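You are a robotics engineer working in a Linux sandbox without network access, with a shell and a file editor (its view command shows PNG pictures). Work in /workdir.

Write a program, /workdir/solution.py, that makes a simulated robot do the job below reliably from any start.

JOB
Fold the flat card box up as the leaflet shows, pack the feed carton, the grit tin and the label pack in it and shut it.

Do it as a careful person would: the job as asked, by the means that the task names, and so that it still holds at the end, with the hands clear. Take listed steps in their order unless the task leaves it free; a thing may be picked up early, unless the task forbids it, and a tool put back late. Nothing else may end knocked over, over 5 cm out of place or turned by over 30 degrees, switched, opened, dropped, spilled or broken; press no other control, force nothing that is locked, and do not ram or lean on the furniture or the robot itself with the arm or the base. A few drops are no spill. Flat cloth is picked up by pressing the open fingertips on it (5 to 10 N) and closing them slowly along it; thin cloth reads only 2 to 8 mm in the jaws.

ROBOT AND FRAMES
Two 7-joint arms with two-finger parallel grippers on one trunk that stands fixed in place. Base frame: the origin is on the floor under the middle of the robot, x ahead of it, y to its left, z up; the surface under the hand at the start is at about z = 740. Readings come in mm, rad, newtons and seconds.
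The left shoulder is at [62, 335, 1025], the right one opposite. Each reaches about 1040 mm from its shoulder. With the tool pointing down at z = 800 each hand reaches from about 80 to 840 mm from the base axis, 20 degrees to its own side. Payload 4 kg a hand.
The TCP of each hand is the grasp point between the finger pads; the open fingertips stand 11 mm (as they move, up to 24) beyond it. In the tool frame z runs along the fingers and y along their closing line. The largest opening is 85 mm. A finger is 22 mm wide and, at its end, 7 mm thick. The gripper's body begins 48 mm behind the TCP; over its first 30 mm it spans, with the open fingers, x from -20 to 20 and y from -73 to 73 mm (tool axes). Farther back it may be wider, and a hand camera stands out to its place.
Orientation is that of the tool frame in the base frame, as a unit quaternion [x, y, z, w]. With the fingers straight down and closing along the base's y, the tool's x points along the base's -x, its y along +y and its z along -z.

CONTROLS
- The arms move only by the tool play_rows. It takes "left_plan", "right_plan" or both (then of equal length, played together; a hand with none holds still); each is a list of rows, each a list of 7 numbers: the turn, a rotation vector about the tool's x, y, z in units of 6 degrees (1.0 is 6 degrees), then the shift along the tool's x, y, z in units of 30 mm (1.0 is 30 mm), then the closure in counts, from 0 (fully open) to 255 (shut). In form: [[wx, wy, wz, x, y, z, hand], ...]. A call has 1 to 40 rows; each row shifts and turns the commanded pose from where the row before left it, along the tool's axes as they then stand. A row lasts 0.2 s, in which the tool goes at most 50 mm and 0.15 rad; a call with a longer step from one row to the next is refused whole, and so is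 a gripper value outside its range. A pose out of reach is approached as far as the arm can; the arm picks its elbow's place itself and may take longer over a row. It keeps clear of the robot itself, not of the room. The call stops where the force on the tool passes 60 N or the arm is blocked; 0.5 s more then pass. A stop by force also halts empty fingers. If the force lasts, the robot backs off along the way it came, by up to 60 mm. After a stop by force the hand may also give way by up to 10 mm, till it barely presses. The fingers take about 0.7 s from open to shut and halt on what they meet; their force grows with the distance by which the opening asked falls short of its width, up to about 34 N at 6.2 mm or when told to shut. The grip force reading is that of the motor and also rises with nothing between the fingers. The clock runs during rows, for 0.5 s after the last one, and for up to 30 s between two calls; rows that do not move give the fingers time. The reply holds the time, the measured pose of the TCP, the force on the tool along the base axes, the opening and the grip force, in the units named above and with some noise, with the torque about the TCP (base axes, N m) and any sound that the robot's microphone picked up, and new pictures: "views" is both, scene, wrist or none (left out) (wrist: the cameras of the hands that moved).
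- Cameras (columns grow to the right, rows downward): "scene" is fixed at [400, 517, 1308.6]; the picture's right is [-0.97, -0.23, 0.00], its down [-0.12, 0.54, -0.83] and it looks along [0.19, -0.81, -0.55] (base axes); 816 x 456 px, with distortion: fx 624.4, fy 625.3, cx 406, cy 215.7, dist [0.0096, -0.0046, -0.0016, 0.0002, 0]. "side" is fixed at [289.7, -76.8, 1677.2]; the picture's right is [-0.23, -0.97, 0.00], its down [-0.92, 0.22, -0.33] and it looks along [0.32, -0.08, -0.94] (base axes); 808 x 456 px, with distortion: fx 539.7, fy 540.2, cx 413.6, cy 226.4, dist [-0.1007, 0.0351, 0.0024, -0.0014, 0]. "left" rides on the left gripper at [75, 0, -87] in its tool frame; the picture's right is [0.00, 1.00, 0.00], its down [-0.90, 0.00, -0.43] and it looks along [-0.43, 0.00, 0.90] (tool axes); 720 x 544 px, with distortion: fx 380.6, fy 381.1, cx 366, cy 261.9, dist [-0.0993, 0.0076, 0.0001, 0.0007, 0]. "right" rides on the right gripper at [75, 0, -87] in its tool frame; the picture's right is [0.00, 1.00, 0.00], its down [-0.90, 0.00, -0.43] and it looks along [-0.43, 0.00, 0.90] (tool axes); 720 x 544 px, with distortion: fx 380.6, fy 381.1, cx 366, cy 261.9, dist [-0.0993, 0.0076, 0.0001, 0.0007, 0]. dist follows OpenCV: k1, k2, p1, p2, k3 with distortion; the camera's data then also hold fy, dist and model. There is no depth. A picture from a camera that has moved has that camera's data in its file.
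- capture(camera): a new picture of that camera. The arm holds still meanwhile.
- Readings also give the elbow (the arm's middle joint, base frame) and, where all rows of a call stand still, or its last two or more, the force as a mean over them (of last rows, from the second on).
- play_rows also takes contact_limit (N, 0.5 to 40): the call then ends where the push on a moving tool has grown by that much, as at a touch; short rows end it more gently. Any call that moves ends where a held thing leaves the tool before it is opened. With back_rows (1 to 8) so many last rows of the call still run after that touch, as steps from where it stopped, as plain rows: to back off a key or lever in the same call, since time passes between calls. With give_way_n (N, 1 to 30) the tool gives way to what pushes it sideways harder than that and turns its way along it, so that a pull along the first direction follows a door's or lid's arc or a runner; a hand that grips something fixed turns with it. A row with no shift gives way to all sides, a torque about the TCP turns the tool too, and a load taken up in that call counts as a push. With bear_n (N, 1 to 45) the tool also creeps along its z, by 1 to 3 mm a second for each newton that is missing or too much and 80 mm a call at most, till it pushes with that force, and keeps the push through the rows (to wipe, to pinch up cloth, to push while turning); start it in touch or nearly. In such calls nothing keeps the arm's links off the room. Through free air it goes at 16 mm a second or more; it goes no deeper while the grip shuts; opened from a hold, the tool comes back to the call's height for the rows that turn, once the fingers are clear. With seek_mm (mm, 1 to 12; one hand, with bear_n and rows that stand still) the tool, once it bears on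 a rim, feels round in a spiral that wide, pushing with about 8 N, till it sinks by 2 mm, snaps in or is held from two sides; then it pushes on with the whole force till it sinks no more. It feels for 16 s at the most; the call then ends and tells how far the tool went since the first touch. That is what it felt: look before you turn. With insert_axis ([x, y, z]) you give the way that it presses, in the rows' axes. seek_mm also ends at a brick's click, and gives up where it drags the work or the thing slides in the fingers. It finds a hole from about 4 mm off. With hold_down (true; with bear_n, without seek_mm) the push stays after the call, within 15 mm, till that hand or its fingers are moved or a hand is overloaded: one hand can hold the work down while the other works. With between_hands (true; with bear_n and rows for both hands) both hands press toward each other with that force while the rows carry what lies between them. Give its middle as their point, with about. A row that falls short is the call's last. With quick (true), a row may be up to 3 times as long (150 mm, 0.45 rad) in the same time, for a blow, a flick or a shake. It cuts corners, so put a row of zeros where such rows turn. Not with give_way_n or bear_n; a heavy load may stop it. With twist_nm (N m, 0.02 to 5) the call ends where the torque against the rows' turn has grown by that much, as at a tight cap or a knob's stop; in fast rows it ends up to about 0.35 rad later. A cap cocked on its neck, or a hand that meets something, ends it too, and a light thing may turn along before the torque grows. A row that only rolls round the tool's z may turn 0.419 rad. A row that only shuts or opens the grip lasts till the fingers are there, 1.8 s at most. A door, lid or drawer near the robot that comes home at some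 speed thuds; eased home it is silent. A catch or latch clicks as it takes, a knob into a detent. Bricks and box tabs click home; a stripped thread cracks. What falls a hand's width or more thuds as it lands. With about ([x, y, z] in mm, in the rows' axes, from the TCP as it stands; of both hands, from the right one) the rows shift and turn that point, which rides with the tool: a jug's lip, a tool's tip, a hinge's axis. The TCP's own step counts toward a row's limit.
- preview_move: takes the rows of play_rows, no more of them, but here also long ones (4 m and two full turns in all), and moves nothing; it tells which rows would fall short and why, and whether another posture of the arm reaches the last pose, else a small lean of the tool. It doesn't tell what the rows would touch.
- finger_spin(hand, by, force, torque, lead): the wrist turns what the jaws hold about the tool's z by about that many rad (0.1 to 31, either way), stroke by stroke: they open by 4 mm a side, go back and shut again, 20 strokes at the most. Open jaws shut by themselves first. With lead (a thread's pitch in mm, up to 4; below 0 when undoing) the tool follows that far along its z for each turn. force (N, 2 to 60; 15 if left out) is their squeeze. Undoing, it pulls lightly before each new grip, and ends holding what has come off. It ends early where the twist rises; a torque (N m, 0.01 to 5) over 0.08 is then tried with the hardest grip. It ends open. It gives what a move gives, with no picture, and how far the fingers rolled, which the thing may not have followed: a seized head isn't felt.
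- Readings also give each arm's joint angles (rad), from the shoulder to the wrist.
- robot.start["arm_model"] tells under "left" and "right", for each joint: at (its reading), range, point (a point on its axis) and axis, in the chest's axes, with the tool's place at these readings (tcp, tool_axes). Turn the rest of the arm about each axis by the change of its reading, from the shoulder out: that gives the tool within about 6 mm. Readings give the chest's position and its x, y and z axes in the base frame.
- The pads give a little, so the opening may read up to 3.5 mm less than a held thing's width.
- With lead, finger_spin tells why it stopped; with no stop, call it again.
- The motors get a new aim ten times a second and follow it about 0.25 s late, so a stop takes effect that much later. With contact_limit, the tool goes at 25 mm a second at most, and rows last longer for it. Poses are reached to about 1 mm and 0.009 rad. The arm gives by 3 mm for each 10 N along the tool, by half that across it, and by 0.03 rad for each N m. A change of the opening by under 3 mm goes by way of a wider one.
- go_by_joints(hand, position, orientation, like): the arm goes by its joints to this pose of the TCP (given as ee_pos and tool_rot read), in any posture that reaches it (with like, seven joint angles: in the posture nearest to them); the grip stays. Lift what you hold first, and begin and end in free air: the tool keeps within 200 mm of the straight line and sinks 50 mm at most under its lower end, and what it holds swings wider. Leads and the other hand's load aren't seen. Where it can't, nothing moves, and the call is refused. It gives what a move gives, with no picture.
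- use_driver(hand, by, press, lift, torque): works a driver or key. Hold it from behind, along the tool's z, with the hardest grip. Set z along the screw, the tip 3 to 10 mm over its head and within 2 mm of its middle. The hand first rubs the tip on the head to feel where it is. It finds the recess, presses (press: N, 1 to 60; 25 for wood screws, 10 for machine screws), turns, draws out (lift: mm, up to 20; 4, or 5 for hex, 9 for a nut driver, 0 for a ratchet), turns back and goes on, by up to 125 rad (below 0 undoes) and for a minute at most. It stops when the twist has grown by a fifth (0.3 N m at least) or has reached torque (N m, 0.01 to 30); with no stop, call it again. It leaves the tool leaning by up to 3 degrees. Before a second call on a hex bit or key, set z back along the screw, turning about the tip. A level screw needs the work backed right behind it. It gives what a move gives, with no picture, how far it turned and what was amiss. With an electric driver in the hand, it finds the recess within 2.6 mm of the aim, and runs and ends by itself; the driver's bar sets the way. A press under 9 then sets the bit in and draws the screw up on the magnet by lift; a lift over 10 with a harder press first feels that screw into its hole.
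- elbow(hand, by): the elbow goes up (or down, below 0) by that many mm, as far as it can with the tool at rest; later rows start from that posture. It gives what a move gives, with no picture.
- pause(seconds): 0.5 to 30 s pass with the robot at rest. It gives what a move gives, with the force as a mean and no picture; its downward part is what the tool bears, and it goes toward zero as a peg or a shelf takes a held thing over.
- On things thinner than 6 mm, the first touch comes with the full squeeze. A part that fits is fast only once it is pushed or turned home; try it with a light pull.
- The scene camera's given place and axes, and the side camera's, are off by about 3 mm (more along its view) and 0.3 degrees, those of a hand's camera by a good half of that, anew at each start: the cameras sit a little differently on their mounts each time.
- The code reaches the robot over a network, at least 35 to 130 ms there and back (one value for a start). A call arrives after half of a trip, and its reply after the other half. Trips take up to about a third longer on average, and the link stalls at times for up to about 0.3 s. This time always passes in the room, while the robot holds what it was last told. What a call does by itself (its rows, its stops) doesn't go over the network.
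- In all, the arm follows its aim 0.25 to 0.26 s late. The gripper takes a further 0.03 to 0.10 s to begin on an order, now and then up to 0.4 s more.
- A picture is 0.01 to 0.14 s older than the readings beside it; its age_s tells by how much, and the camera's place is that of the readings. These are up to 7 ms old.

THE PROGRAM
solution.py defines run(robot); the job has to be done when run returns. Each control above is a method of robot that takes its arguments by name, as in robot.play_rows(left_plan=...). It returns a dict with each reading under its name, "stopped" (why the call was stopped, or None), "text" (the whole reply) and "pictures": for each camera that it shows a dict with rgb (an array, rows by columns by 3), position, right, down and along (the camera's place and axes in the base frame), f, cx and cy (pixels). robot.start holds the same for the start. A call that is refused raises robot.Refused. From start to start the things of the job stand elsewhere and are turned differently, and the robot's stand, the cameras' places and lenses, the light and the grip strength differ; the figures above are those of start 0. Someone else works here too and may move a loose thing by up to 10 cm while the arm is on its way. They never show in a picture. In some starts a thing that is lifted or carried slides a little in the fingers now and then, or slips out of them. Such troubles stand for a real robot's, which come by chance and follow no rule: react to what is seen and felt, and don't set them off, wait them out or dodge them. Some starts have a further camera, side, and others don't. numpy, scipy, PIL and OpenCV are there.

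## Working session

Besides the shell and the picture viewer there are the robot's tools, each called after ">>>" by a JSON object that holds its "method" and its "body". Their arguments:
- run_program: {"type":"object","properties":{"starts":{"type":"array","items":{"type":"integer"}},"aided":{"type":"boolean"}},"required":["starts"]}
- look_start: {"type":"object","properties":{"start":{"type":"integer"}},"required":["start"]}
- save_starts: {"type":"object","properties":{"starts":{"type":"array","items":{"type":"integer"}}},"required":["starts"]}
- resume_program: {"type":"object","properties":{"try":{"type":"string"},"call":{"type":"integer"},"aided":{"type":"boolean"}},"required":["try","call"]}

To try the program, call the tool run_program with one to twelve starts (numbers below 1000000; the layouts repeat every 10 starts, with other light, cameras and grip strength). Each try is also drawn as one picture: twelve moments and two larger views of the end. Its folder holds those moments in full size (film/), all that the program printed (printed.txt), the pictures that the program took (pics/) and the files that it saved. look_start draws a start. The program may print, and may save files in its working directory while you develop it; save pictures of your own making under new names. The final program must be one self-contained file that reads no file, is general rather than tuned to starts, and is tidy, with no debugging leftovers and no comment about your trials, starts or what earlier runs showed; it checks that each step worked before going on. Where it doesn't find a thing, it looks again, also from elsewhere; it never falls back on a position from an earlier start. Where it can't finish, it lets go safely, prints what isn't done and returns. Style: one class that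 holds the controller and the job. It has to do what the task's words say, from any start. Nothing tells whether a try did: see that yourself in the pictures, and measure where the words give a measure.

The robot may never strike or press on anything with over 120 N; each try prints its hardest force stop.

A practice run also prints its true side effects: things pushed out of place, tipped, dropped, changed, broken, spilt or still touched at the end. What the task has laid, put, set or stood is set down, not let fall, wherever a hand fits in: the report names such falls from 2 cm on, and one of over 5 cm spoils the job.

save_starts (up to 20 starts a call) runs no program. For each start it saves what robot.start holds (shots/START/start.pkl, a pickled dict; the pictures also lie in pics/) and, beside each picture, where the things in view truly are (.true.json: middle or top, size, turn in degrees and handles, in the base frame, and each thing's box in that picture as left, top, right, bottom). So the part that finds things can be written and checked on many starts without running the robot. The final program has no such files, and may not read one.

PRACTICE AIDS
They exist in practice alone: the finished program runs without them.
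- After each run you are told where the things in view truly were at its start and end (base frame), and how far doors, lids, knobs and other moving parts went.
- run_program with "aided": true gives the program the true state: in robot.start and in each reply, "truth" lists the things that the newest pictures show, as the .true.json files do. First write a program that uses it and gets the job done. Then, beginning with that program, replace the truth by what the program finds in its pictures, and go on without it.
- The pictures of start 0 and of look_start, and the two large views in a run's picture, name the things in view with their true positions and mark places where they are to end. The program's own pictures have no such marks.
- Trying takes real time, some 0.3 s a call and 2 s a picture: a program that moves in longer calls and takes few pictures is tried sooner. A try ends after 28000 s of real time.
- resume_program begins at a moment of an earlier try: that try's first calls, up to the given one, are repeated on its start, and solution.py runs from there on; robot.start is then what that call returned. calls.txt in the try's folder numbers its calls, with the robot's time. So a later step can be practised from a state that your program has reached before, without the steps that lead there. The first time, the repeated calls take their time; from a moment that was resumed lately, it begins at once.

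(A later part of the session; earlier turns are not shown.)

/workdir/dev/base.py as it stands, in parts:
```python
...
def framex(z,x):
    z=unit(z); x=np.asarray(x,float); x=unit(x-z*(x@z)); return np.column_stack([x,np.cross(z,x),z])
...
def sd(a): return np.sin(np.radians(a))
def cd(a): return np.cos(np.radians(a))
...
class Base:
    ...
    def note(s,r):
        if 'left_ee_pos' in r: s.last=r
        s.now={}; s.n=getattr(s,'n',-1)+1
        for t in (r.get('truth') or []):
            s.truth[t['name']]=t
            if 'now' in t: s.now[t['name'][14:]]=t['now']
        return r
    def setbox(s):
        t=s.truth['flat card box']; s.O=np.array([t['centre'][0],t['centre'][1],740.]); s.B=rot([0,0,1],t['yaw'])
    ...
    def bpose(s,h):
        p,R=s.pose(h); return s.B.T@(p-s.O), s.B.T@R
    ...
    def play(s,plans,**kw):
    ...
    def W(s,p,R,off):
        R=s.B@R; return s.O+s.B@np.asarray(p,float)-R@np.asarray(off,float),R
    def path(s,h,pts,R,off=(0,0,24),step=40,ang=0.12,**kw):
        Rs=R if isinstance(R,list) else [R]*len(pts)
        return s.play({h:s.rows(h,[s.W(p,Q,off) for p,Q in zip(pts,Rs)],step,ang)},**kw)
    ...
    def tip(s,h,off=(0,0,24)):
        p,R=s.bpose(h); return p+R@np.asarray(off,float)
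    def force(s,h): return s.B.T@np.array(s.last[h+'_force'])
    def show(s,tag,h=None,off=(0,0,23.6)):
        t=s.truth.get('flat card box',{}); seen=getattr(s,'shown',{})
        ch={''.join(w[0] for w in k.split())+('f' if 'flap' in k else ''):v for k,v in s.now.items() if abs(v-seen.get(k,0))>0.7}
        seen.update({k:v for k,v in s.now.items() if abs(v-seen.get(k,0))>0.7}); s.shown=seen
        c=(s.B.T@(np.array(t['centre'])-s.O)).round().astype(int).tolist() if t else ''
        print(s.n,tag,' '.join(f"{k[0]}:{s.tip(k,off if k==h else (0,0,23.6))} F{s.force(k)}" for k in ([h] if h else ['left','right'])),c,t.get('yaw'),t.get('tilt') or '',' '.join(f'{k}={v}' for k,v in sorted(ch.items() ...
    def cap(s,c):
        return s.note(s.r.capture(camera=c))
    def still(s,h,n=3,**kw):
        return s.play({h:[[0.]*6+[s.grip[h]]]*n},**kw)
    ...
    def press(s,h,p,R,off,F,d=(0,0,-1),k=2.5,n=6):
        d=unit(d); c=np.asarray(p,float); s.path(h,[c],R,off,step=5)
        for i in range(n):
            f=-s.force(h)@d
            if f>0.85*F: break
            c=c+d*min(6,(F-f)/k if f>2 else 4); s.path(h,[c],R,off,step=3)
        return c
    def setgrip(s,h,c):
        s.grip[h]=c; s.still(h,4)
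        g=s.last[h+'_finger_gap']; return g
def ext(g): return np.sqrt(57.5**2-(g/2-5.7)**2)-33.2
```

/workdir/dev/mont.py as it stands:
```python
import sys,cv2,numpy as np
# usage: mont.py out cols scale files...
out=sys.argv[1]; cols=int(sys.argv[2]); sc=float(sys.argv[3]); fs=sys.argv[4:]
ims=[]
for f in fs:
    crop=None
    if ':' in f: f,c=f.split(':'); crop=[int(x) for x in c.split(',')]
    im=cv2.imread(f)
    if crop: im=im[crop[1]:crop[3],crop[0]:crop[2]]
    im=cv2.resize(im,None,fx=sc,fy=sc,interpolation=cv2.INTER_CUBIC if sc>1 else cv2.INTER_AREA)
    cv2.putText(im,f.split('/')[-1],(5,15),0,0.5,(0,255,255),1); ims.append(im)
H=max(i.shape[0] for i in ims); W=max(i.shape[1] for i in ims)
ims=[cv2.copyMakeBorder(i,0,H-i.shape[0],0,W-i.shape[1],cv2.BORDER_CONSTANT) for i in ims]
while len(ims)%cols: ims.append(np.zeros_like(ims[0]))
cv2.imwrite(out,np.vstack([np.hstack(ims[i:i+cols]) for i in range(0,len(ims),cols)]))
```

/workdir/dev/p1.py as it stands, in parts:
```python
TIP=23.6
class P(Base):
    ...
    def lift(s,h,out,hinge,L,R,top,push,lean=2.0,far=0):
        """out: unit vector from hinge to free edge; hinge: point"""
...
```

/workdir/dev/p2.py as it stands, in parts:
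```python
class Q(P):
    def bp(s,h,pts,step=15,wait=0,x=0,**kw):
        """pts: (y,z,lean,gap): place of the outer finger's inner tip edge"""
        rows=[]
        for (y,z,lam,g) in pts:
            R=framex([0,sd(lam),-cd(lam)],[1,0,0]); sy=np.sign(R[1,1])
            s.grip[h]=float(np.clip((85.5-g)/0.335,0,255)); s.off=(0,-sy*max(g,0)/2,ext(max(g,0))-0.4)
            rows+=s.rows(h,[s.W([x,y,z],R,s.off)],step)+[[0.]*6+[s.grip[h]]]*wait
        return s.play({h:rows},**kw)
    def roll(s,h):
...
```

View /workdir/pics/m.png

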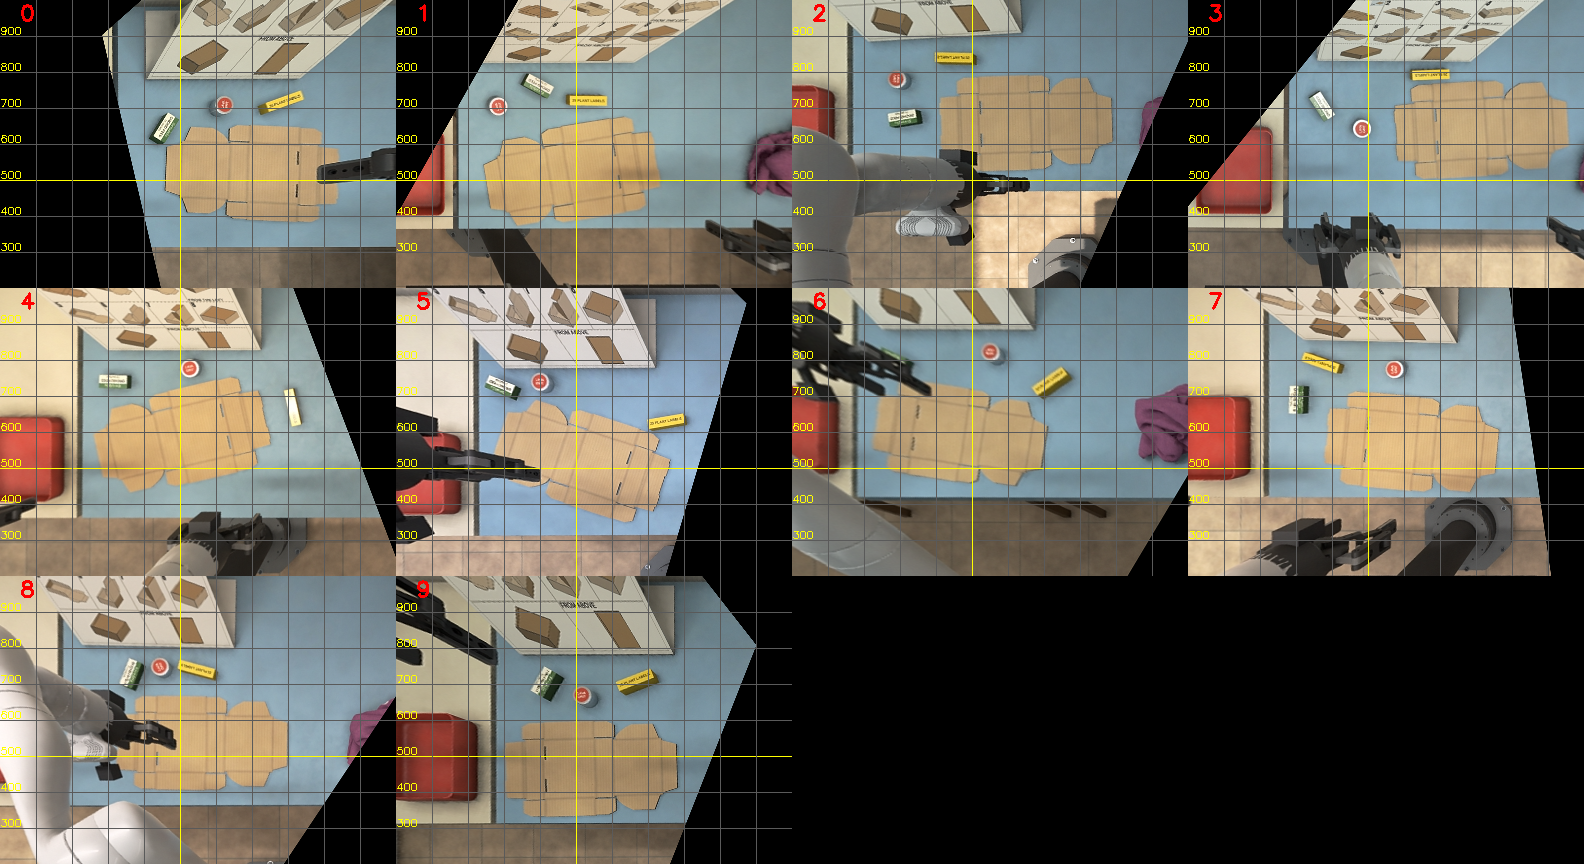

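```bash
cd /workdir; cat >> dev/p2.py <<'EOF'
    def crease2(s,h,out,hinge,L,R,top,dwell=0,start=0,end=50):
        out=np.array(out,float); hinge=np.array(hinge,float); up=np.array([0,0,1.])
        off=(11*np.sign(-(R[:,0]@out)),0,TIP); r=L-10
        def P(a):
            if a<=90: p=hinge+out*(L*cd(a)+1.5*sd(a)); p[2]=max(3,hinge[2]+L*sd(a)-10.5)
            else: p=hinge+out*(r*cd(a)+1.5*sd(a))+up*(r*sd(a)-1.5*cd(a))
            return p
        s.path(h,[P(start)+out*8+up*35,P(start)+out*8]+[P(a) for a in list(range(start+20,top,10))+[top]],R,off,step=20)
        if dwell: s.note(s.r.pause(seconds=dwell))
        s.still(h,1); s.show('over',h,off)
        s.path(h,[P(a) for a in range(top,end-1,-5)]+[P(end)+out*8,P(end)+out*8+up*45],R,off,step=20); s.show('rest',h,off)
    def wrap(s,h,geo,R0,top=150,back=75):
        steps=[q for q in [(0,66),(15,66),(30,66),(45,66),(60,66),(75,60),(90,54),(105,47),(120,39),(135,31),(150,22),(160,16),(170,10)] if q[0]<=top]
        H,z,a0,inn=geo(0); sx=np.sign(R0[:,0]@inn)
        def pose(b,g,away=0):
            H,z,a0,inn=geo(b/170)
            r=(g/2-1.5*sd(b/2))/cd(b/2) if b<165 else 36
            m=inn*cd(b/2)-a0*sd(b/2)
            return H+m*(r*sd(b/2)-1.5*cd(b/2)-11-away),framex(z,sx*m),g
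        def run(ps,step=20):
            rows=[]
            for p,R,g in ps:
                s.grip[h]=float(np.clip((85.5-g)/0.335,0,255)); rows+=s.rows(h,[s.W(p,R,(0,0,ext(g)-0.4))],step)
            s.play({h:rows})
        p,R,g=pose(0,66,20)
        run([(p-z*60,R,g),(p,R,g)],35)
        run([pose(*q) for q in steps]); s.still(h,3); s.show(f'top g{s.last[h+"_finger_gap"]}',h)
        run([pose(*q) for q in steps[::-1] if q[0]>=back])
        p,R,g=pose(back,60,6); run([(p,R,g+8),(p-z*55,R,g+8)],30); s.show('rest',h)
    def ear2(s,h,sx,sy,R0,s0=86,s1=89,top=150):
        def geo(t):
            sig=s0+(s1-s0)*t; u=np.array([sx*cd(sig),0,sd(sig)])
            return np.array([sx*81.5,sy*68.5,1.5])+u*24,-u,np.array([0,sy,0.]),np.array([-sx*sd(sig),0,cd(sig)])
        s.wrap(h,geo,R0,top)
EOF
cat > dev/e27.py <<'EOF'
def run(robot):
    b=Q(robot); b.cap('side'); b.setbox(); h='right'
    R=framex([0,sd(10),-cd(10)],[1,0,0])
    b.path(h,[[115,-10,40],[125,-10,60]],R,step=8)
    b.crease2(h,[1,0,0],[81.5,-10,1.5],48.5,R,150,20,start=50)
    b.path(h,[[100,-60,90],[-130,-60,90]],R); b.setbox()
    b.crease2(h,[-1,0,0],[-81.5,-10,1.5],48.5,R,150,20,start=50); b.setbox()
    R=framex([0,0,-1],[1,0,0])
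    b.ear2(h,-1,-1,R)
    b.path(h,[[0,-110,100],[110,-90,100]],R)
    b.ear2(h,1,-1,R)
    b.grip[h]=255
    b.path(h,[[40,-150,100]],R)
    R=framex([0,0,-1],[0,-1,0])
    b.path(h,[[0,-170,90],[0,-185,40]],R); b.setbox()
    b.lift(h,[0,-1,0],[0,-123.5,1.5],50,R,55,15,lean=1.5); b.setbox()
    b.crease2(h,[0,-1,0],[0,-126.5,3],47,R,160)
    b.lift(h,[0,-1,0],[0,-71.5,1.5],57,R,55,14,lean=1.5,far=25); b.setbox()
    b.path(h,[[0,-140,30],[0,-150,60]],R,step=8); b.show('rest',h)
    R=framex([0,sd(3),-cd(3)],[1,0,0])
    b.path(h,[[0,-180,70]],R); b.show('rest',h); b.setbox()
    b.roll(h)
    b.cap('side'); b.show('')
EOF
cat dev/base.py dev/p1.py dev/p2.py dev/e27.py > solution.py
```

```text
(no output)
```

>>> {"method": "resume_program", "body": {"try": "024_start1", "call": 31, "aided": true}}

```text
start 1: the program ran to its end; ended at 233 s after 65 calls; force stops 0; side effects: kit box is still touched; picture: runs/032_start1/film.png
truly, at the start (base frame, mm): flat card box middle [533.0, -49.0, 741.0], turned 9.0 degrees; feed carton middle [764.0, 108.0, 749.0], turned 61.0 degrees; flat card box inside top [533.0, -47.0, 743.0], turned 9.0 degrees; grit tin middle [709.0, 216.0, 749.0], turned 13.0 degrees; label pack middle [724.0, -26.0, 749.0], turned -91.0 degrees; flat card box front wall middle [549.0, -144.0, 741.0], turned to -0.0 degrees (shut 90.0, open 0.0); flat card box wall top middle [553.0, -171.0, 741.0], turned to -0.0 degrees (shut 90.0, open 0.0); flat card box inner wall middle [557.0, -199.0, 741.0], turned to 0.0 degrees (shut 90.0, open 0.0); flat card box left front ear middle [444.0, -162.0, 741.0], turned to -0.0 degrees (shut 90.0, open 0.0); flat card box left side middle [428.0, -66.0, 741.0], turned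 to -0.0 degrees (shut 90.0, open 0.0); flat card box right front ear middle [653.0, -128.0, 741.0], turned to -0.0 degrees (shut 90.0, open 0.0); flat card box right side middle [638.0, -32.0, 741.0], turned to -0.0 degrees (shut 90.0, open 0.0); flat card box back wall middle [518.0, 46.0, 741.0], turned to -0.0 degrees (shut 90.0, open 0.0); flat card box left back ear middle [413.0, 29.0, 741.0], turned to 0.0 degrees (shut 90.0, open 0.0); flat card box lid flap middle [490.0, 221.0, 741.0], turned to 0.0 degrees (shut 90.0, open 0.0); flat card box right back ear middle [623.0, 63.0, 741.0], turned to 0.0 degrees (shut 90.0, open 0.0)
truly, at the end (base frame, mm): flat card box middle [527.0, -3.0, 741.0], turned 8.0 degrees; feed carton middle [764.0, 108.0, 749.0], turned 61.0 degrees; flat card box inside top [527.0, -1.0, 743.0], turned 8.0 degrees; grit tin middle [709.0, 216.0, 749.0], turned 13.0 degrees; label pack middle [724.0, -26.0, 749.0], turned -91.0 degrees; flat card box front wall middle [541.0, -98.0, 741.0], turned to 0.0 degrees (shut 90.0, open 0.0); flat card box left front ear middle [484.0, -83.0, 768.0], turned to 81.2 degrees (shut 90.0, open 0.0); flat card box right front ear middle [591.0, -66.0, 769.0], turned to 83.2 degrees (shut 90.0, open 0.0); flat card box wall top middle [544.0, -126.0, 742.0], turned to 0.1 degrees (shut 90.0, open 0.0); flat card box left side middle [445.0, -15.0, 766.0], turned to 87.0 degrees (shut 90.0, open 0.0); flat card box right side middle [610.0, 9.0, 766.0], turned to 84.8 degrees (shut 90.0, open 0.0); flat card box back wall middle [513.0, 92.0, 741.0], turned to 0.0 degrees (shut 90.0, open 0.0); flat card box inner wall middle [548.0, -153.0, 742.0], turned to 0.1 degrees (shut 90.0, open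 0.0); flat card box right back ear middle [599.0, 104.0, 766.0], turned to -6.0 degrees (shut 90.0, open 0.0); flat card box left back ear middle [425.0, 78.0, 766.0], turned to -13.3 degrees (shut 90.0, open 0.0); flat card box lid middle [500.0, 182.0, 741.0], turned to -0.0 degrees (shut 90.0, open 0.0)
truly, parts that move: flat card box front wall turns from 90 (shut) to 0 (open) degrees: -0 at the start, -0 to 0.9 on the way, 0 at the end; flat card box wall top turns from 90 (shut) to 0 (open) degrees: -0 at the start, -0.1 to 1.4 on the way, 0.1 at the end; flat card box inner wall turns from 90 (shut) to 0 (open) degrees: 0 at the start, 0 to 1.4 on the way, 0.1 at the end; flat card box left front ear turns from 90 (shut) to 0 (open) degrees: -0 at the start, -27.9 to 149.5 on the way, 81.2 at the end; flat card box left side turns from 90 (shut) to 0 (open) degrees: -0 at the start, -0 to 146.4 on the way, 87 at the end; flat card box right front ear turns from 90 (shut) to 0 (open) degrees: -0 at the start, -17.1 to 150 on the way, 83.2 at the end; flat card box right side turns from 90 (shut) to 0 (open) degrees: -0 at the start, -0 to 142.2 on the way, 84.8 at the end; flat card box back wall turns from 90 (shut) to 0 (open) degrees: -0 at the start, -0 to 0.6 on the way, 0 at the end
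5 over r:[ 51.9 -10.6  26. ] F[3.9 0.6 6.6] [0, -1, 1] 9.0  ls=70.2 rbe=-17.1 rfe=-17.1 rs=142.2
6 rest r:[120.8 -10.6  71.9] F[-0.  -0.2  0.2] [0, -1, 1] 9.0  rbe=-6.2 rfe=-6.2 rs=84.7
10 over r:[-50.7 -10.6  22.8] F[-5.4 -1.4  7.5] [1, 1, 1] 9.0  lbe=-27.9 lfe=-27.9 ls=146.4
11 rest r:[-123.5   -9.5   70.8] F[ 0.3  0.6 -0.1] [1, 1, 1] 9.0  lbe=-13.4 lfe=-13.3 ls=87.4
14 top g21.8 r:[-76.3 -45.3  24.3] F[ 0.6 -0.1  0.4] [0, 0, 1] 9.0  lfe=149.5
16 rest r:[-84.6 -66.9  71. ] F[ 0.3 -0.2 -0.4] [0, 0, 1] 9.0  lfe=81.7
   ! stopped in row 22 (right hand): the held thing left the tool; the commanded pose is now the measured one
20 top g21.4 r:[ 75.  -46.6  23.7] F[0.5 0.3 0. ] [-1, -1, 2] 8.0  rfe=149.8 rs=88.1
22 rest r:[ 82.6 -63.8  71.4] F[-0.8  0.1 -0.1] [-1, 0, 1] 8.0  rfe=83.6 rs=85.0
28 down r:[   0.2 -178.4    0.9] F[-0.5 -0.8  4.2] [0, 0, 1] 8.0  
33 push r:[   1.  -129.8    1. ] F[ 0.5 -4.6  3.8] [-1, 45, 1] 8.0  
34 lifted r:[  -0.6 -106.9   39.6] F[-0.3 -0.1  0.9] [0, 48, 1] 8.0  iw=1.3 wt=1.2
35 off r:[  -0.4 -179.2   41.6] F[-0.2 -0.7 -0.1] [0, 48, 1] 8.0  
37 over r:[  0.9 -92.6  17.6] F[-0.5  0.5 -0.6] [0, 2, 1] 8.0  fw=0.9
38 rest r:[  -0.1 -166.5   73.5] F[ 1.  -0.6  0.1] [0, 2, 1] 8.0  
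40 down r:[  -2.  -133.8    3.6] F[-2.3 -0.8  5.6] [0, 2, 1] 8.0  fw=-0.0 iw=0.1 wt=-0.1
45 push r:[  1.4 -81.5   3.4] F[ 0.2 -2.3  5. ] [-1, 2, 1] 8.0  
46 lifted r:[  0.7 -57.2  46.5] F[ 0.4  0.6 -0.3] [-1, 2, 1] 8.0  
47 rest r:[  -0.9 -151.9   59.7] F[-0.7  0.5  0.1] [0, 0, 1] 8.0  
48 rest r:[   0.3 -182.1   70.2] F[-0.2  0.3 -0.5] [0, 0, 1] 8.0  
49 pre r:[  -0.2 -118.4   11.8] F[-0.3  0.  -0.6] [1, 0, 1] 8.0  
50 up r:[ -0.1 -69.9  31.3] F[ 0.  -0.5 -0.7] [1, 0, 1] 8.0  
52 g58 r:[  0.4 -69.7  30. ] F[-1.4 -0.3  0.4] [1, 0, 1] 8.0  
53 psi0 g43.3 r:[ -0.3 -69.2  27.6] F[-0.5  0.9  0.2] [1, 0, 1] 8.0  
55 psi30 g32.0 r:[  0.3 -69.8  28.3] F[ 0.6 -0.2  0.6] [1, 0, 1] 8.0  
57 psi50 g22.9 r:[  0.8 -70.2  28.8] F[0.2 0.3 0.4] [1, 0, 1] 8.0  
59 psi70 g14.1 r:[  0.2 -69.9  29.3] F[ 0.8 -0.1 -0.4] [1, 0, 1] 8.0  
61 g8.6 0.1 r:[  0.  -70.9  27.4] F[ 0.  -0.5 -0.3] [1, 0, 1] 8.0  
62 g5.7 0.1 r:[  0.  -69.   27.5] F[ 0.1 -0.3  0.2] [1, 0, 1] 8.0  
63 g0.0 30.2 r:[  0.1 -66.4  26.7] F[ 0.1 -0.1 -0.2] [1, 0, 1] 8.0  
65  l:[ 0.7 -6.   6.5] F[0.3 0.5 0.9] r:[  0.1 -66.4  26.7] F[ 0.1 -0.1 -0.2] [1, 0, 1] 8.0
```

```bash
cd /workdir; cat >> dev/p2.py <<'EOF'
    def rehold(s,h,F=36):
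        if s.force(h)[2]>0.75*F: return
        s.cmd.pop(h,None); p,R=s.bpose(h); s.press(h,s.tip(h,(0,0,TIP)),R,(0,0,TIP),F); s.show('rehold',h)
EOF
cat > dev/e28.py <<'EOF'
def run(robot):
    b=Q(robot); b.cap('side'); b.setbox(); h='right'; b.show('')
    b.rehold('left')
    b.grip[h]=255
    R=framex([0,0,-1],[1,0,0])
    b.path(h,[[40,-150,100]],R)
    R=framex([0,0,-1],[0,-1,0])
    b.path(h,[[0,-170,90],[0,-185,40]],R); b.setbox()
    b.lift(h,[0,-1,0],[0,-123.5,1.5],50,R,55,15,lean=1.5); b.setbox()
    b.crease2(h,[0,-1,0],[0,-126.5,3],47,R,160)
    b.lift(h,[0,-1,0],[0,-71.5,1.5],57,R,55,14,lean=1.5,far=25); b.setbox()
    b.path(h,[[0,-140,30],[0,-150,60]],R,step=8); b.show('rest',h)
    R=framex([0,sd(3),-cd(3)],[1,0,0])
    b.path(h,[[0,-180,70]],R); b.show('rest',h); b.setbox()
    b.roll(h)
    b.cap('side'); b.show('')
EOF
cat dev/base.py dev/p1.py dev/p2.py dev/e28.py > solution.py; sed -n 48,56p runs/032_start1/calls.txt
```

```text
48 149.3 s play_rows
49 150.5 s play_rows
50 155.9 s play_rows
51 158.0 s play_rows
52 160.8 s play_rows
53 162.0 s play_rows
54 164.0 s play_rows
55 167.7 s play_rows
56 168.9 s play_rows
```

>>> {"method": "resume_program", "body": {"try": "032_start1", "call": 53, "aided": true}}

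```text
start 1: the program ran to its end; ended at 226 s after 40 calls; force stops 0; side effects: kit box is still touched; kit box front is still touched; kit box inner is still touched; picture: runs/033_start1/film.png
truly, at the start (base frame, mm): flat card box middle [533.0, -49.0, 741.0], turned 9.0 degrees; feed carton middle [764.0, 108.0, 749.0], turned 61.0 degrees; flat card box inside top [533.0, -47.0, 743.0], turned 9.0 degrees; grit tin middle [709.0, 216.0, 749.0], turned 13.0 degrees; label pack middle [724.0, -26.0, 749.0], turned -91.0 degrees; flat card box front wall middle [549.0, -144.0, 741.0], turned to -0.0 degrees (shut 90.0, open 0.0); flat card box wall top middle [553.0, -171.0, 741.0], turned to -0.0 degrees (shut 90.0, open 0.0); flat card box inner wall middle [557.0, -199.0, 741.0], turned to 0.0 degrees (shut 90.0, open 0.0); flat card box left front ear middle [444.0, -162.0, 741.0], turned to -0.0 degrees (shut 90.0, open 0.0); flat card box left side middle [428.0, -66.0, 741.0], turned to -0.0 degrees (shut 90.0, open 0.0); flat card box right front ear middle [653.0, -128.0, 741.0], turned to -0.0 degrees (shut 90.0, open 0.0); flat card box right side middle [638.0, -32.0, 741.0], turned to -0.0 degrees (shut 90.0, open 0.0); flat card box back wall middle [518.0, 46.0, 741.0], turned to -0.0 degrees (shut 90.0, open 0.0); flat card box left back ear middle [413.0, 29.0, 741.0], turned to 0.0 degrees (shut 90.0, open 0.0); flat card box lid flap middle [490.0, 221.0, 741.0], turned to 0.0 degrees (shut 90.0, open 0.0); flat card box right back ear middle [623.0, 63.0, 741.0], turned to 0.0 degrees (shut 90.0, open 0.0)
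truly, at the end (base frame, mm): flat card box middle [534.0, -48.0, 741.0], turned 8.0 degrees; feed carton middle [764.0, 108.0, 749.0], turned 61.0 degrees; flat card box inside top [534.0, -46.0, 743.0], turned 8.0 degrees; grit tin middle [709.0, 216.0, 749.0], turned 13.0 degrees; label pack middle [724.0, -26.0, 749.0], turned -91.0 degrees; flat card box wall top middle [544.0, -116.0, 790.0], turned to 96.8 degrees (shut 90.0, open 0.0); flat card box inner wall middle [542.0, -104.0, 767.0], turned to 62.4 degrees (shut 90.0, open 0.0); flat card box front wall middle [544.0, -119.0, 766.0], turned to 88.7 degrees (shut 90.0, open 0.0); flat card box back wall middle [521.0, 48.0, 741.0], turned to 0.0 degrees (shut 90.0, open 0.0); flat card box right front ear middle [595.0, -108.0, 766.0], turned to 89.5 degrees (shut 90.0, open 0.0); flat card box right back ear middle [604.0, 59.0, 766.0], turned to -6.0 degrees (shut 90.0, open 0.0); flat card box left back ear middle [434.0, 34.0, 766.0], turned to -13.0 degrees (shut 90.0, open 0.0); flat card box left side middle [453.0, -59.0, 766.0], turned to 90.0 degrees (shut 90.0, open 0.0); flat card box right side middle [615.0, -36.0, 766.0], turned to 90.0 degrees (shut 90.0, open 0.0); flat card box lid middle [508.0, 138.0, 742.0], turned to -0.0 degrees (shut 90.0, open 0.0); flat card box left lid wing middle [413.0, 128.0, 742.0], turned to -0.0 degrees (shut 90.0, open 0.0)
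truly, parts that move: flat card box front wall turns from 90 (shut) to 0 (open) degrees: -0 at the start, -0.1 to 91.2 on the way, 88.7 at the end; flat card box wall top turns from 90 (shut) to 0 (open) degrees: -0 at the start, -0 to 120.5 on the way, 96.8 at the end; flat card box inner wall turns from 90 (shut) to 0 (open) degrees: 0 at the start, 0 to 62.4 on the way, 62.4 at the end; flat card box left front ear turns from 90 (shut) to 0 (open) degrees: -0 at the start, -27.5 to 149.6 on the way, 89.5 at the end; flat card box left side turns from 90 (shut) to 0 (open) degrees: -0 at the start, -0 to 146 on the way, 90 at the end; flat card box right front ear turns from 90 (shut) to 0 (open) degrees: -0 at the start, -17.1 to 150.1 on the way, 89.5 at the end; flat card box right side turns from 90 (shut) to 0 (open) degrees: -0 at the start, -0 to 142.2 on the way, 90 at the end; flat card box back wall turns from 90 (shut) to 0 (open) degrees: -0 at the start, -0 to 0.6 on the way, 0 at the end
1  l:[ 0.4 44.5  6.2] F[ 0.6  1.2 33.4] r:[ 82.3 -63.9  72.1] F[-0.8 -0.8 -0.4] [0, 0, 1] 9.0  lbe=-13.1 lfe=81.8 ls=86.4 rbe=-6.0 rfe=83.8 rs=85.0
6 down r:[   1.3 -179.1    0.7] F[-0.8 -1.1  4.8] [0, 0, 1] 9.0  
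8 push r:[   2.  -173.8    0.5] F[ -1.4 -14.5   5.8] [0, 1, 1] 9.0  
9 lifted r:[   1.7 -154.    41.3] F[-0.9 -9.9  6.8] [0, 1, 1] 9.0  iw=30.4 wt=23.4
10 off r:[   0.8 -181.6   39.9] F[-0.5  0.1  0.6] [0, 1, 1] 9.0  iw=9.9 wt=6.6
12 over r:[  1.7 -95.   21.2] F[-0.2 -2.8  1.2] [0, 0, 1] 9.0  iw=30.5 lfe=86.7 rfe=86.8 wt=120.5
13 rest r:[  -0.4 -166.8   75.6] F[ 0.3 -0.6 -0.4] [0, 0, 1] 8.0  fw=1.1 iw=16.1 lfe=81.8 rfe=83.8 wt=63.6
17 down r:[   0.1 -135.     0.8] F[-0.9  0.   4.7] [0, 0, 1] 8.0  
20 push r:[   0.6 -121.6    0.4] F[  0. -14.   6.] [0, 0, 1] 8.0  wt=86.9
21 lifted r:[  1.2 -93.8  43.5] F[-0.4 -3.9  0.9] [0, 1, 1] 8.0  fw=63.2 lfe=85.2 ls=84.2 rfe=85.2 rs=84.2 wt=64.3
22 rest r:[   1.1 -151.    62.9] F[-1.  -0.2  0.3] [0, 0, 1] 8.0  fw=28.5 lfe=81.8 rfe=83.8
23 rest r:[   0.9 -181.5   71.9] F[-0.7 -0.4  0.1] [0, 0, 1] 8.0  
24 pre r:[   0.2 -120.4   14.3] F[-0.1  0.3  0. ] [0, 0, 1] 8.0  
25 up r:[  0.6 -73.2  32. ] F[ 0.1 -4.3 -1.3] [0, 0, 1] 8.0  fw=88.1 lfe=96.1 ls=82.8 rfe=94.4 rs=83.0 wt=60.0
27 g58 r:[  0.8 -71.9  31.8] F[-1.4 -4.1  0.7] [0, 0, 1] 8.0  fw=91.2 lfe=98.5 rfe=98.6 wt=58.5
28 psi0 g43.5 r:[  1.  -72.2  30.3] F[-0.9 -3.3  2.5] [0, 0, 1] 8.0  wt=59.3
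   ! stopped in row 6 (right hand): the held thing left the tool; the commanded pose is now the measured one
30 psi30 g32.4 r:[  1.5 -75.1  31.9] F[-0.5 -0.4  2.4] [0, 0, 1] 9.0  fw=85.9 iw=19.4 lfe=89.3 ls=88.6 rfe=89.3 rs=88.4 wt=86.4
32 psi50 g23.2 r:[  0.6 -69.8  28. ] F[-0.8  0.5  2.8] [1, 4, 1] 8.0  fw=88.2 iw=42.3 ls=90.0 rs=89.9 wt=96.4
34 psi70 g16.2 r:[  1.  -68.7  29.2] F[-1.7  1.7  7.1] [1, 4, 1] 8.0  iw=61.7 wt=97.2
36 g16.1 36.9 r:[  1.1 -66.7  31.3] F[-2.4  3.5 12.2] [1, 4, 1] 8.0  
37 g16.1 36.6 r:[  1.2 -64.8  31.4] F[-3.2  2.6 12.6] [0, 3, 1] 8.0  
38 g16.1 37.3 r:[  1.2 -62.4  31.7] F[-2.8  3.1 12.1] [0, 3, 1] 8.0  
40  l:[ 0.6 43.5  6.6] F[0.  0.1 2.6] r:[  1.2 -62.4  31.7] F[-2.8  3.1 12.1] [0, 3, 1] 8.0
```

```bash
cd /workdir; python dev/mont.py pics/m.png 3 1.0 $(ls runs/033_start1/pics/*left.png | tail -6 | sed 's/$/:330,0,720,544/')
```

```text
(no output)
```

View /workdir/pics/m.png

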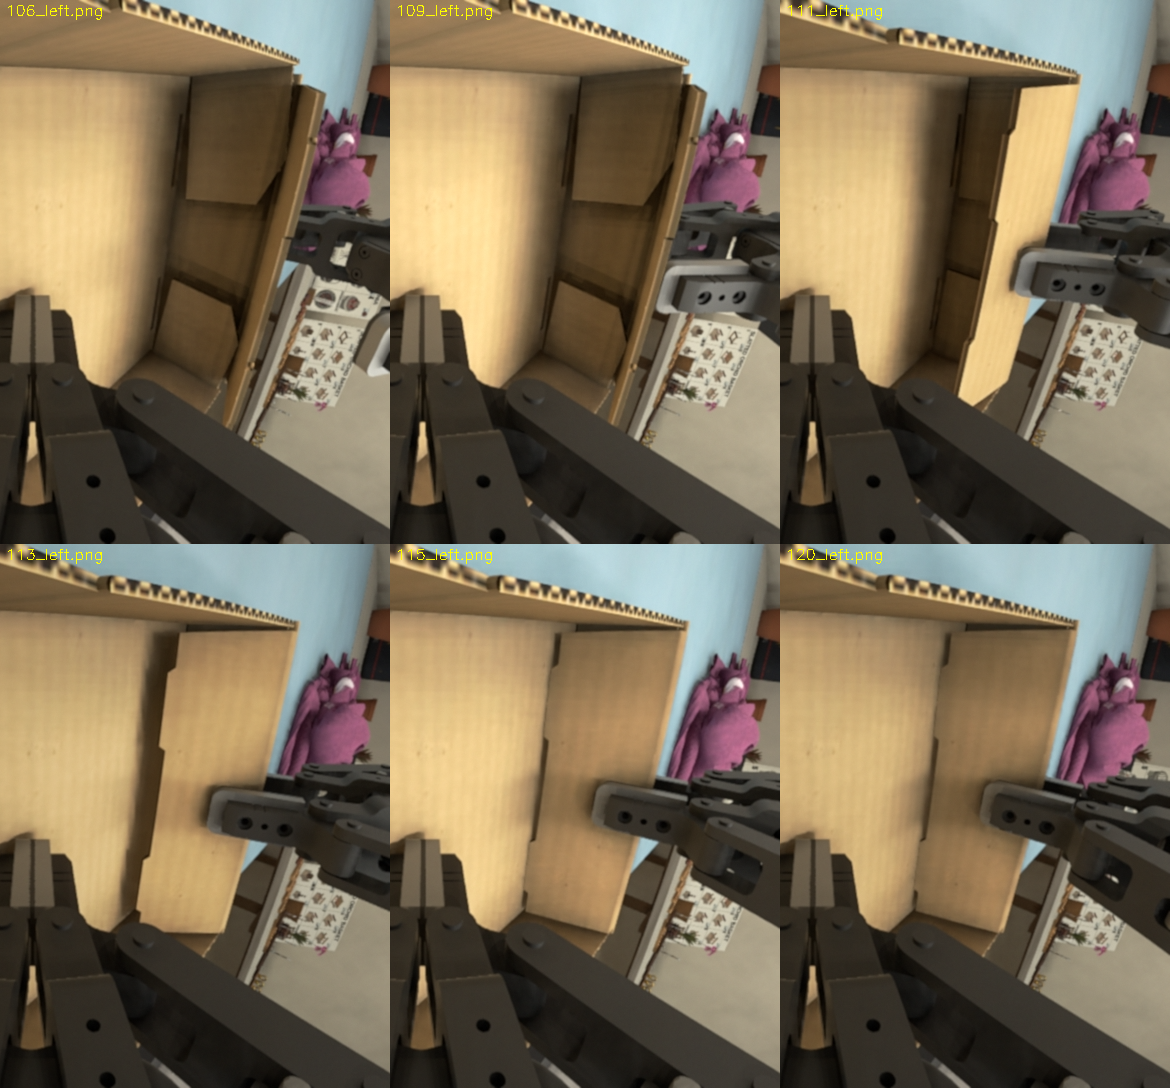

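```bash
cd /workdir; cat > dev/e29.py <<'EOF'
def run(robot):
    b=Q(robot); b.cap('side'); b.setbox(); h='right'; b.show('')
    b.cmd.clear()
    b.bp(h,[(-73,32,0,g) for g in (22,28,34)]); b.show('open',h,b.off)
    b.rehold('left')
    b.bp(h,[(-74,z,0,g) for z,g in ((24,40),(12,44))]); b.show('low',h,b.off)
    for g in (34,28,24,20,16,12,8,0):
        b.bp(h,[(-73.5,12+(34-g)*0.1,0,g)],wait=2); b.show(f'g{b.last[h+"_finger_gap"]} {b.last[h+"_gripper_force"]}',h,b.off)
    b.cap('left')
    b.bp(h,[(-76,15,0,16)],wait=3); b.show('open',h,b.off)
    b.cap('left')
EOF
cat dev/base.py dev/p1.py dev/p2.py dev/e29.py > solution.py; tail -4 runs/033_start1/calls.txt
```

```text
90 225.1 s play_rows
91 226.2 s play_rows
92 226.3 s capture
93 226.4 s capture
```

>>> {"method": "resume_program", "body": {"try": "033_start1", "call": 91, "aided": true}}

```text
start 1: the program ran to its end; ended at 243 s after 14 calls; force stops 0; side effects: kit box front is still touched; kit box inner is still touched; kit box is still touched; picture: runs/034_start1/film.png
truly, at the start (base frame, mm): flat card box middle [533.0, -49.0, 741.0], turned 9.0 degrees; feed carton middle [764.0, 108.0, 749.0], turned 61.0 degrees; flat card box inside top [533.0, -47.0, 743.0], turned 9.0 degrees; grit tin middle [709.0, 216.0, 749.0], turned 13.0 degrees; label pack middle [724.0, -26.0, 749.0], turned -91.0 degrees; flat card box front wall middle [549.0, -144.0, 741.0], turned to -0.0 degrees (shut 90.0, open 0.0); flat card box wall top middle [553.0, -171.0, 741.0], turned to -0.0 degrees (shut 90.0, open 0.0); flat card box inner wall middle [557.0, -199.0, 741.0], turned to 0.0 degrees (shut 90.0, open 0.0); flat card box left front ear middle [444.0, -162.0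, 741.0], turned to -0.0 degrees (shut 90.0, open 0.0); flat card box left side middle [428.0, -66.0, 741.0], turned to -0.0 degrees (shut 90.0, open 0.0); flat card box right front ear middle [653.0, -128.0, 741.0], turned to -0.0 degrees (shut 90.0, open 0.0); flat card box right side middle [638.0, -32.0, 741.0], turned to -0.0 degrees (shut 90.0, open 0.0); flat card box back wall middle [518.0, 46.0, 741.0], turned to -0.0 degrees (shut 90.0, open 0.0); flat card box left back ear middle [413.0, 29.0, 741.0], turned to 0.0 degrees (shut 90.0, open 0.0); flat card box lid flap middle [490.0, 221.0, 741.0], turned to 0.0 degrees (shut 90.0, open 0.0); flat card box right back ear middle [623.0, 63.0, 741.0], turned to 0.0 degrees (shut 90.0, open 0.0)
truly, at the end (base frame, mm): flat card box middle [534.0, -52.0, 741.0], turned 9.0 degrees; feed carton middle [764.0, 108.0, 749.0], turned 61.0 degrees; flat card box inside top [534.0, -50.0, 743.0], turned 9.0 degrees; grit tin middle [709.0, 216.0, 749.0], turned 13.0 degrees; label pack middle [724.0, -26.0, 749.0], turned -91.0 degrees; flat card box inner wall middle [544.0, -113.0, 771.0], turned to 118.3 degrees (shut 90.0, open 0.0); flat card box wall top middle [545.0, -120.0, 793.0], turned to 49.6 degrees (shut 90.0, open 0.0); flat card box front wall middle [546.0, -123.0, 766.0], turned to 89.9 degrees (shut 90.0, open 0.0); flat card box back wall middle [519.0, 43.0, 741.0], turned to 0.0 degrees (shut 90.0, open 0.0); flat card box right front ear middle [598.0, -111.0, 767.0], turned to 89.6 degrees (shut 90.0, open 0.0); flat card box right back ear middle [603.0, 56.0, 766.0], turned to -5.9 degrees (shut 90.0, open 0.0); flat card box left back ear middle [432.0, 28.0, 766.0], turned to -13.0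 degrees (shut 90.0, open 0.0); flat card box right side middle [616.0, -39.0, 766.0], turned to 87.8 degrees (shut 90.0, open 0.0); flat card box left side middle [453.0, -65.0, 766.0], turned to 87.8 degrees (shut 90.0, open 0.0); flat card box lid middle [505.0, 133.0, 741.0], turned to -0.0 degrees (shut 90.0, open 0.0); flat card box right lid wing middle [598.0, 151.0, 742.0], turned to 0.0 degrees (shut 90.0, open 0.0)
truly, parts that move: flat card box front wall turns from 90 (shut) to 0 (open) degrees: -0 at the start, -0.1 to 90.6 on the way, 89.9 at the end; flat card box wall top turns from 90 (shut) to 0 (open) degrees: -0 at the start, -0 to 59.1 on the way, 49.6 at the end; flat card box inner wall turns from 90 (shut) to 0 (open) degrees: 0 at the start, 0 to 136.5 on the way, 118.3 at the end; flat card box left front ear turns from 90 (shut) to 0 (open) degrees: -0 at the start, -0 to 90.7 on the way, 89.6 at the end; flat card box left side turns from 90 (shut) to 0 (open) degrees: -0 at the start, -0 to 87.9 on the way, 87.8 at the end; flat card box right front ear turns from 90 (shut) to 0 (open) degrees: -0 at the start, -0 to 90.9 on the way, 89.6 at the end; flat card box right side turns from 90 (shut) to 0 (open) degrees: -0 at the start, -0 to 87.8 on the way, 87.8 at the end; flat card box back wall turns from 90 (shut) to 0 (open) degrees: -0 at the start, -0 to 0.8 on the way, 0 at the end
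1  l:[ 0.6 43.7  6.1] F[ 0.4  4.8 34.1] r:[ -0.3 -68.2  27.9] F[ 1.  -9.3  8.5] [0, 0, 1] 9.0  fw=90.6 iw=122.0 lbe=-13.0 lfe=90.0 ls=87.6 rbe=-6.0 rfe=90.0 rs=87.6 wt=57.3
2 open r:[ -2.8 -72.2  27.6] F[-0.6 -7.5 -0.7] [0, 0, 1] 9.0  iw=100.4 rs=86.6 wt=34.0
3 low r:[ -1.5 -72.6  11.8] F[-0.1 -9.   5.3] [0, 0, 1] 9.0  iw=92.9 rfe=90.9 wt=30.5
   ! stopped in row 3 (right hand): the held thing left the tool; the commanded pose is now the measured one
4 g33.8 1.6 r:[ -1.9 -74.1   9.7] F[-1.3  0.3  0.2] [0, 0, 2] 9.0  fw=88.6 iw=110.9 rfe=89.4 wt=33.0
5 g28.3 1.6 r:[  0.2 -72.4  12.5] F[0.1 1.1 0.1] [2, 1, 3] 9.0 1 bw=0.8 fw=89.4 iw=116.4 wt=36.1
6 g24.4 0.7 r:[  0.7 -73.7  13.7] F[0.3 1.  0.6] [2, -1, 1] 9.0  bw=0.0 iw=118.9 wt=38.1
7 g20.0 1.6 r:[  1.2 -73.6  14.2] F[-0.1 -0.9  2.2] [2, 0, 1] 9.0  iw=120.6 wt=41.7
8 g15.9 2.8 r:[  0.4 -73.8  14.3] F[0.2 1.  0.4] [2, 0, 1] 9.0  fw=90.4 iw=121.8 rs=87.5 wt=46.9
   ! stopped in row 3 (right hand): the held thing left the tool; the commanded pose is now the measured one
9 g13.9 4.2 r:[  0.7 -74.1  15.3] F[0.7 0.1 0. ] [2, -2, 1] 9.0  wt=50.0
10 g9.0 13.7 r:[ -0.9 -73.3  15.3] F[ 0.7 -0.6 -0.4] [0, -1, 2] 9.0  iw=120.6 wt=58.8
11 g9.0 14.2 r:[ -0.7 -72.   16.4] F[1.1 0.3 0.2] [0, -4, 2] 9.0  
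13 open r:[ -0.8 -75.1  16.5] F[-0.6 -0.  -0.2] [0, -2, 1] 9.0  iw=118.3 wt=49.6
```

```bash
cd /workdir; cat > dev/e30.py <<'EOF'
def run(robot):
    b=Q(robot); b.cap('side'); b.setbox(); h='right'; b.show('')
    b.cmd.clear()
    b.bp(h,[(-74,20,0,14)],wait=2); b.show('open',h,b.off)
    b.grip[h]=255; b.still(h,6); b.show(f'g{b.last[h+"_finger_gap"]} {b.last[h+"_gripper_force"]}',h,b.off)
    p,R=b.bpose(h)
    for d in (2,4,6,8,10,12,14):
        b.path(h,[p-[0,0,d]],R,(0,0,0)); b.show(f'g{b.last[h+"_finger_gap"]} {b.last[h+"_gripper_force"]}',h,b.off)
    b.cap('left')
    b.bp(h,[(-76,15,0,16)],wait=3); b.show('open',h,b.off)
    b.cap('left')
EOF
cat dev/base.py dev/p1.py dev/p2.py dev/e30.py > solution.py; tail -4 runs/034_start1/calls.txt
```

```text
102 241.8 s play_rows
103 241.9 s capture
104 243.3 s play_rows
105 243.3 s capture
```

>>> {"method": "resume_program", "body": {"try": "034_start1", "call": 102, "aided": true}}

```text
start 1: the program ran to its end; ended at 252 s after 13 calls; force stops 0; side effects: kit box is still touched; kit box front is still touched; kit box inner is still touched; picture: runs/035_start1/film.png
truly, at the start (base frame, mm): flat card box middle [533.0, -49.0, 741.0], turned 9.0 degrees; feed carton middle [764.0, 108.0, 749.0], turned 61.0 degrees; flat card box inside top [533.0, -47.0, 743.0], turned 9.0 degrees; grit tin middle [709.0, 216.0, 749.0], turned 13.0 degrees; label pack middle [724.0, -26.0, 749.0], turned -91.0 degrees; flat card box front wall middle [549.0, -144.0, 741.0], turned to -0.0 degrees (shut 90.0, open 0.0); flat card box wall top middle [553.0, -171.0, 741.0], turned to -0.0 degrees (shut 90.0, open 0.0); flat card box inner wall middle [557.0, -199.0, 741.0], turned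 to 0.0 degrees (shut 90.0, open 0.0); flat card box left front ear middle [444.0, -162.0, 741.0], turned to -0.0 degrees (shut 90.0, open 0.0); flat card box left side middle [428.0, -66.0, 741.0], turned to -0.0 degrees (shut 90.0, open 0.0); flat card box right front ear middle [653.0, -128.0, 741.0], turned to -0.0 degrees (shut 90.0, open 0.0); flat card box right side middle [638.0, -32.0, 741.0], turned to -0.0 degrees (shut 90.0, open 0.0); flat card box back wall middle [518.0, 46.0, 741.0], turned to -0.0 degrees (shut 90.0, open 0.0); flat card box left back ear middle [413.0, 29.0, 741.0], turned to 0.0 degrees (shut 90.0, open 0.0); flat card box lid flap middle [490.0, 221.0, 741.0], turned to 0.0 degrees (shut 90.0, open 0.0); flat card box right back ear middle [623.0, 63.0, 741.0], turned to 0.0 degrees (shut 90.0, open 0.0)
truly, at the end (base frame, mm): flat card box middle [538.0, -58.0, 745.0], turned 9.0 degrees; feed carton middle [764.0, 108.0, 749.0], turned 61.0 degrees; flat card box inside top [538.0, -56.0, 747.0], turned 9.0 degrees; grit tin middle [709.0, 216.0, 749.0], turned 13.0 degrees; label pack middle [724.0, -26.0, 749.0], turned -91.0 degrees; flat card box inner wall middle [547.0, -117.0, 778.0], turned to 118.4 degrees (shut 90.0, open 0.0); flat card box front wall middle [549.0, -127.0, 774.0], turned to 89.9 degrees (shut 90.0, open 0.0); flat card box wall top middle [548.0, -123.0, 800.0], turned to 51.1 degrees (shut 90.0, open 0.0); flat card box back wall middle [523.0, 37.0, 741.0], turned to 3.1 degrees (shut 90.0, open 0.0); flat card box right front ear middle [601.0, -115.0, 775.0], turned to 89.6 degrees (shut 90.0, open 0.0); flat card box left back ear middle [435.0, 24.0, 764.0], turned to -13.0 degrees (shut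 90.0, open 0.0); flat card box right back ear middle [607.0, 51.0, 765.0], turned to -5.9 degrees (shut 90.0, open 0.0); flat card box left side middle [456.0, -69.0, 770.0], turned to 88.1 degrees (shut 90.0, open 0.0); flat card box right side middle [619.0, -43.0, 770.0], turned to 87.9 degrees (shut 90.0, open 0.0); flat card box lid middle [509.0, 127.0, 742.0], turned to 0.0 degrees (shut 90.0, open 0.0); flat card box left lid wing middle [414.0, 115.0, 742.0], turned to 0.0 degrees (shut 90.0, open 0.0)
truly, parts that move: flat card box front wall turns from 90 (shut) to 0 (open) degrees: -0 at the start, -0 to 90.6 on the way, 89.9 at the end; flat card box wall top turns from 90 (shut) to 0 (open) degrees: -0 at the start, -0 to 59.7 on the way, 51.1 at the end; flat card box inner wall turns from 90 (shut) to 0 (open) degrees: 0 at the start, 0 to 124.3 on the way, 118.4 at the end; flat card box left front ear turns from 90 (shut) to 0 (open) degrees: -0 at the start, -0 to 90.2 on the way, 89.6 at the end; flat card box left side turns from 90 (shut) to 0 (open) degrees: -0 at the start, -0 to 88.1 on the way, 88.1 at the end; flat card box right front ear turns from 90 (shut) to 0 (open) degrees: -0 at the start, -0 to 90.9 on the way, 89.6 at the end; flat card box right side turns from 90 (shut) to 0 (open) degrees: -0 at the start, -0 to 88 on the way, 87.9 at the end; flat card box back wall turns from 90 (shut) to 0 (open) degrees: -0 at the start, -0.4 to 3.1 on the way, 3.1 at the end
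1  l:[ 0.6 48.6  6.8] F[1.  0.3 1.9] r:[ -1.5 -67.9  16.5] F[-0.2 -1.  -2. ] [0, 0, 2] 9.0  fw=90.5 iw=121.0 lbe=-13.0 lfe=90.0 ls=87.8 rbe=-5.9 rfe=90.0 rs=87.8 wt=58.4
2 open r:[  0.7 -74.2  20.7] F[-0.5 -0.8 -1.1] [2, -1, 2] 9.0 1 iw=124.3 wt=46.9
3 g9.0 32.9 r:[  0.6 -74.1  20.3] F[ 0.4  0.7 -0.5] [1, 2, 2] 9.0  iw=121.4 wt=57.9
4 g9.0 32.5 r:[  1.  -74.2  20.3] F[-2.3  1.   2.8] [2, 2, 2] 9.0  
5 g9.0 32.6 r:[  1.  -74.2  20.2] F[-2.1 -1.   6.4] [2, 2, 2] 9.0  
6 g9.0 32.5 r:[  1.7 -74.   20.2] F[-6.8  0.4 11.1] [2, 2, 2] 9.0  iw=120.7 wt=58.7
7 g9.0 32.7 r:[  1.9 -74.1  20.2] F[-4.8 -1.2 15.9] [2, 2, 2] 9.0  
8 g9.0 32.4 r:[  2.  -74.1  20.1] F[-6.3 -0.1 15.5] [2, 2, 2] 9.0  
9 g9.0 33.0 r:[  2.  -74.   20.1] F[-6.5 -0.2 20.1] [2, 2, 2] 9.0  iw=119.9 wt=59.5
10 g9.0 32.6 r:[  2.1 -74.   20. ] F[-7.9 -2.7 25.1] [2, 2, 2] 9.0  
12 open r:[  0.4 -75.4  16. ] F[-0.1 -0.1 -0.1] [2, -3, 5] 9.0 3 bw=3.1 iw=118.4 wt=51.1
```

```bash
cd /workdir; cat > dev/e30.py <<'EOF'
def run(robot):
    b=Q(robot); b.cap('side'); b.setbox(); h='right'; b.show('')
    b.cmd.clear()
    b.rehold('left'); b.setbox()
    b.bp(h,[(-74,18,0,14)],wait=2); b.show('open',h,b.off)
    b.bp(h,[(-73.5,18,0,10.5)],wait=2); b.show(f'g{b.last[h+"_finger_gap"]} {b.last[h+"_gripper_force"]}',h,b.off)
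    off=(-11,0,23.4)
    Rt=lambda t: framex([sd(t),0,-cd(t)],[1,0,0])
    b.path(h,[[-11+t*0.3,-68.3,18] for t in (15,30,45)],[Rt(t) for t in (15,30,45)],off); b.show('tilt',h,off)
    for z in (14,11,8,5,2,-1,-4,-7,-10,-13,-16):
        b.path(h,[[2.5,-68.3,z]],Rt(45),off); b.show(f'z{z} g{b.last[h+"_finger_gap"]} {b.last[h+"_gripper_force"]} {b.last[h+"_torque"]}',h,off)
        if b.force(h)[2]>45: break
    b.cap('left'); b.cap('side')
    b.path(h,[[2.5,-68.3,18]],Rt(45),off); b.setgrip(h,150); b.show('open',h,off)
    b.cap('left')
EOF
cat dev/base.py dev/p1.py dev/p2.py dev/e30.py > solution.py
```

```text
(no output)
```

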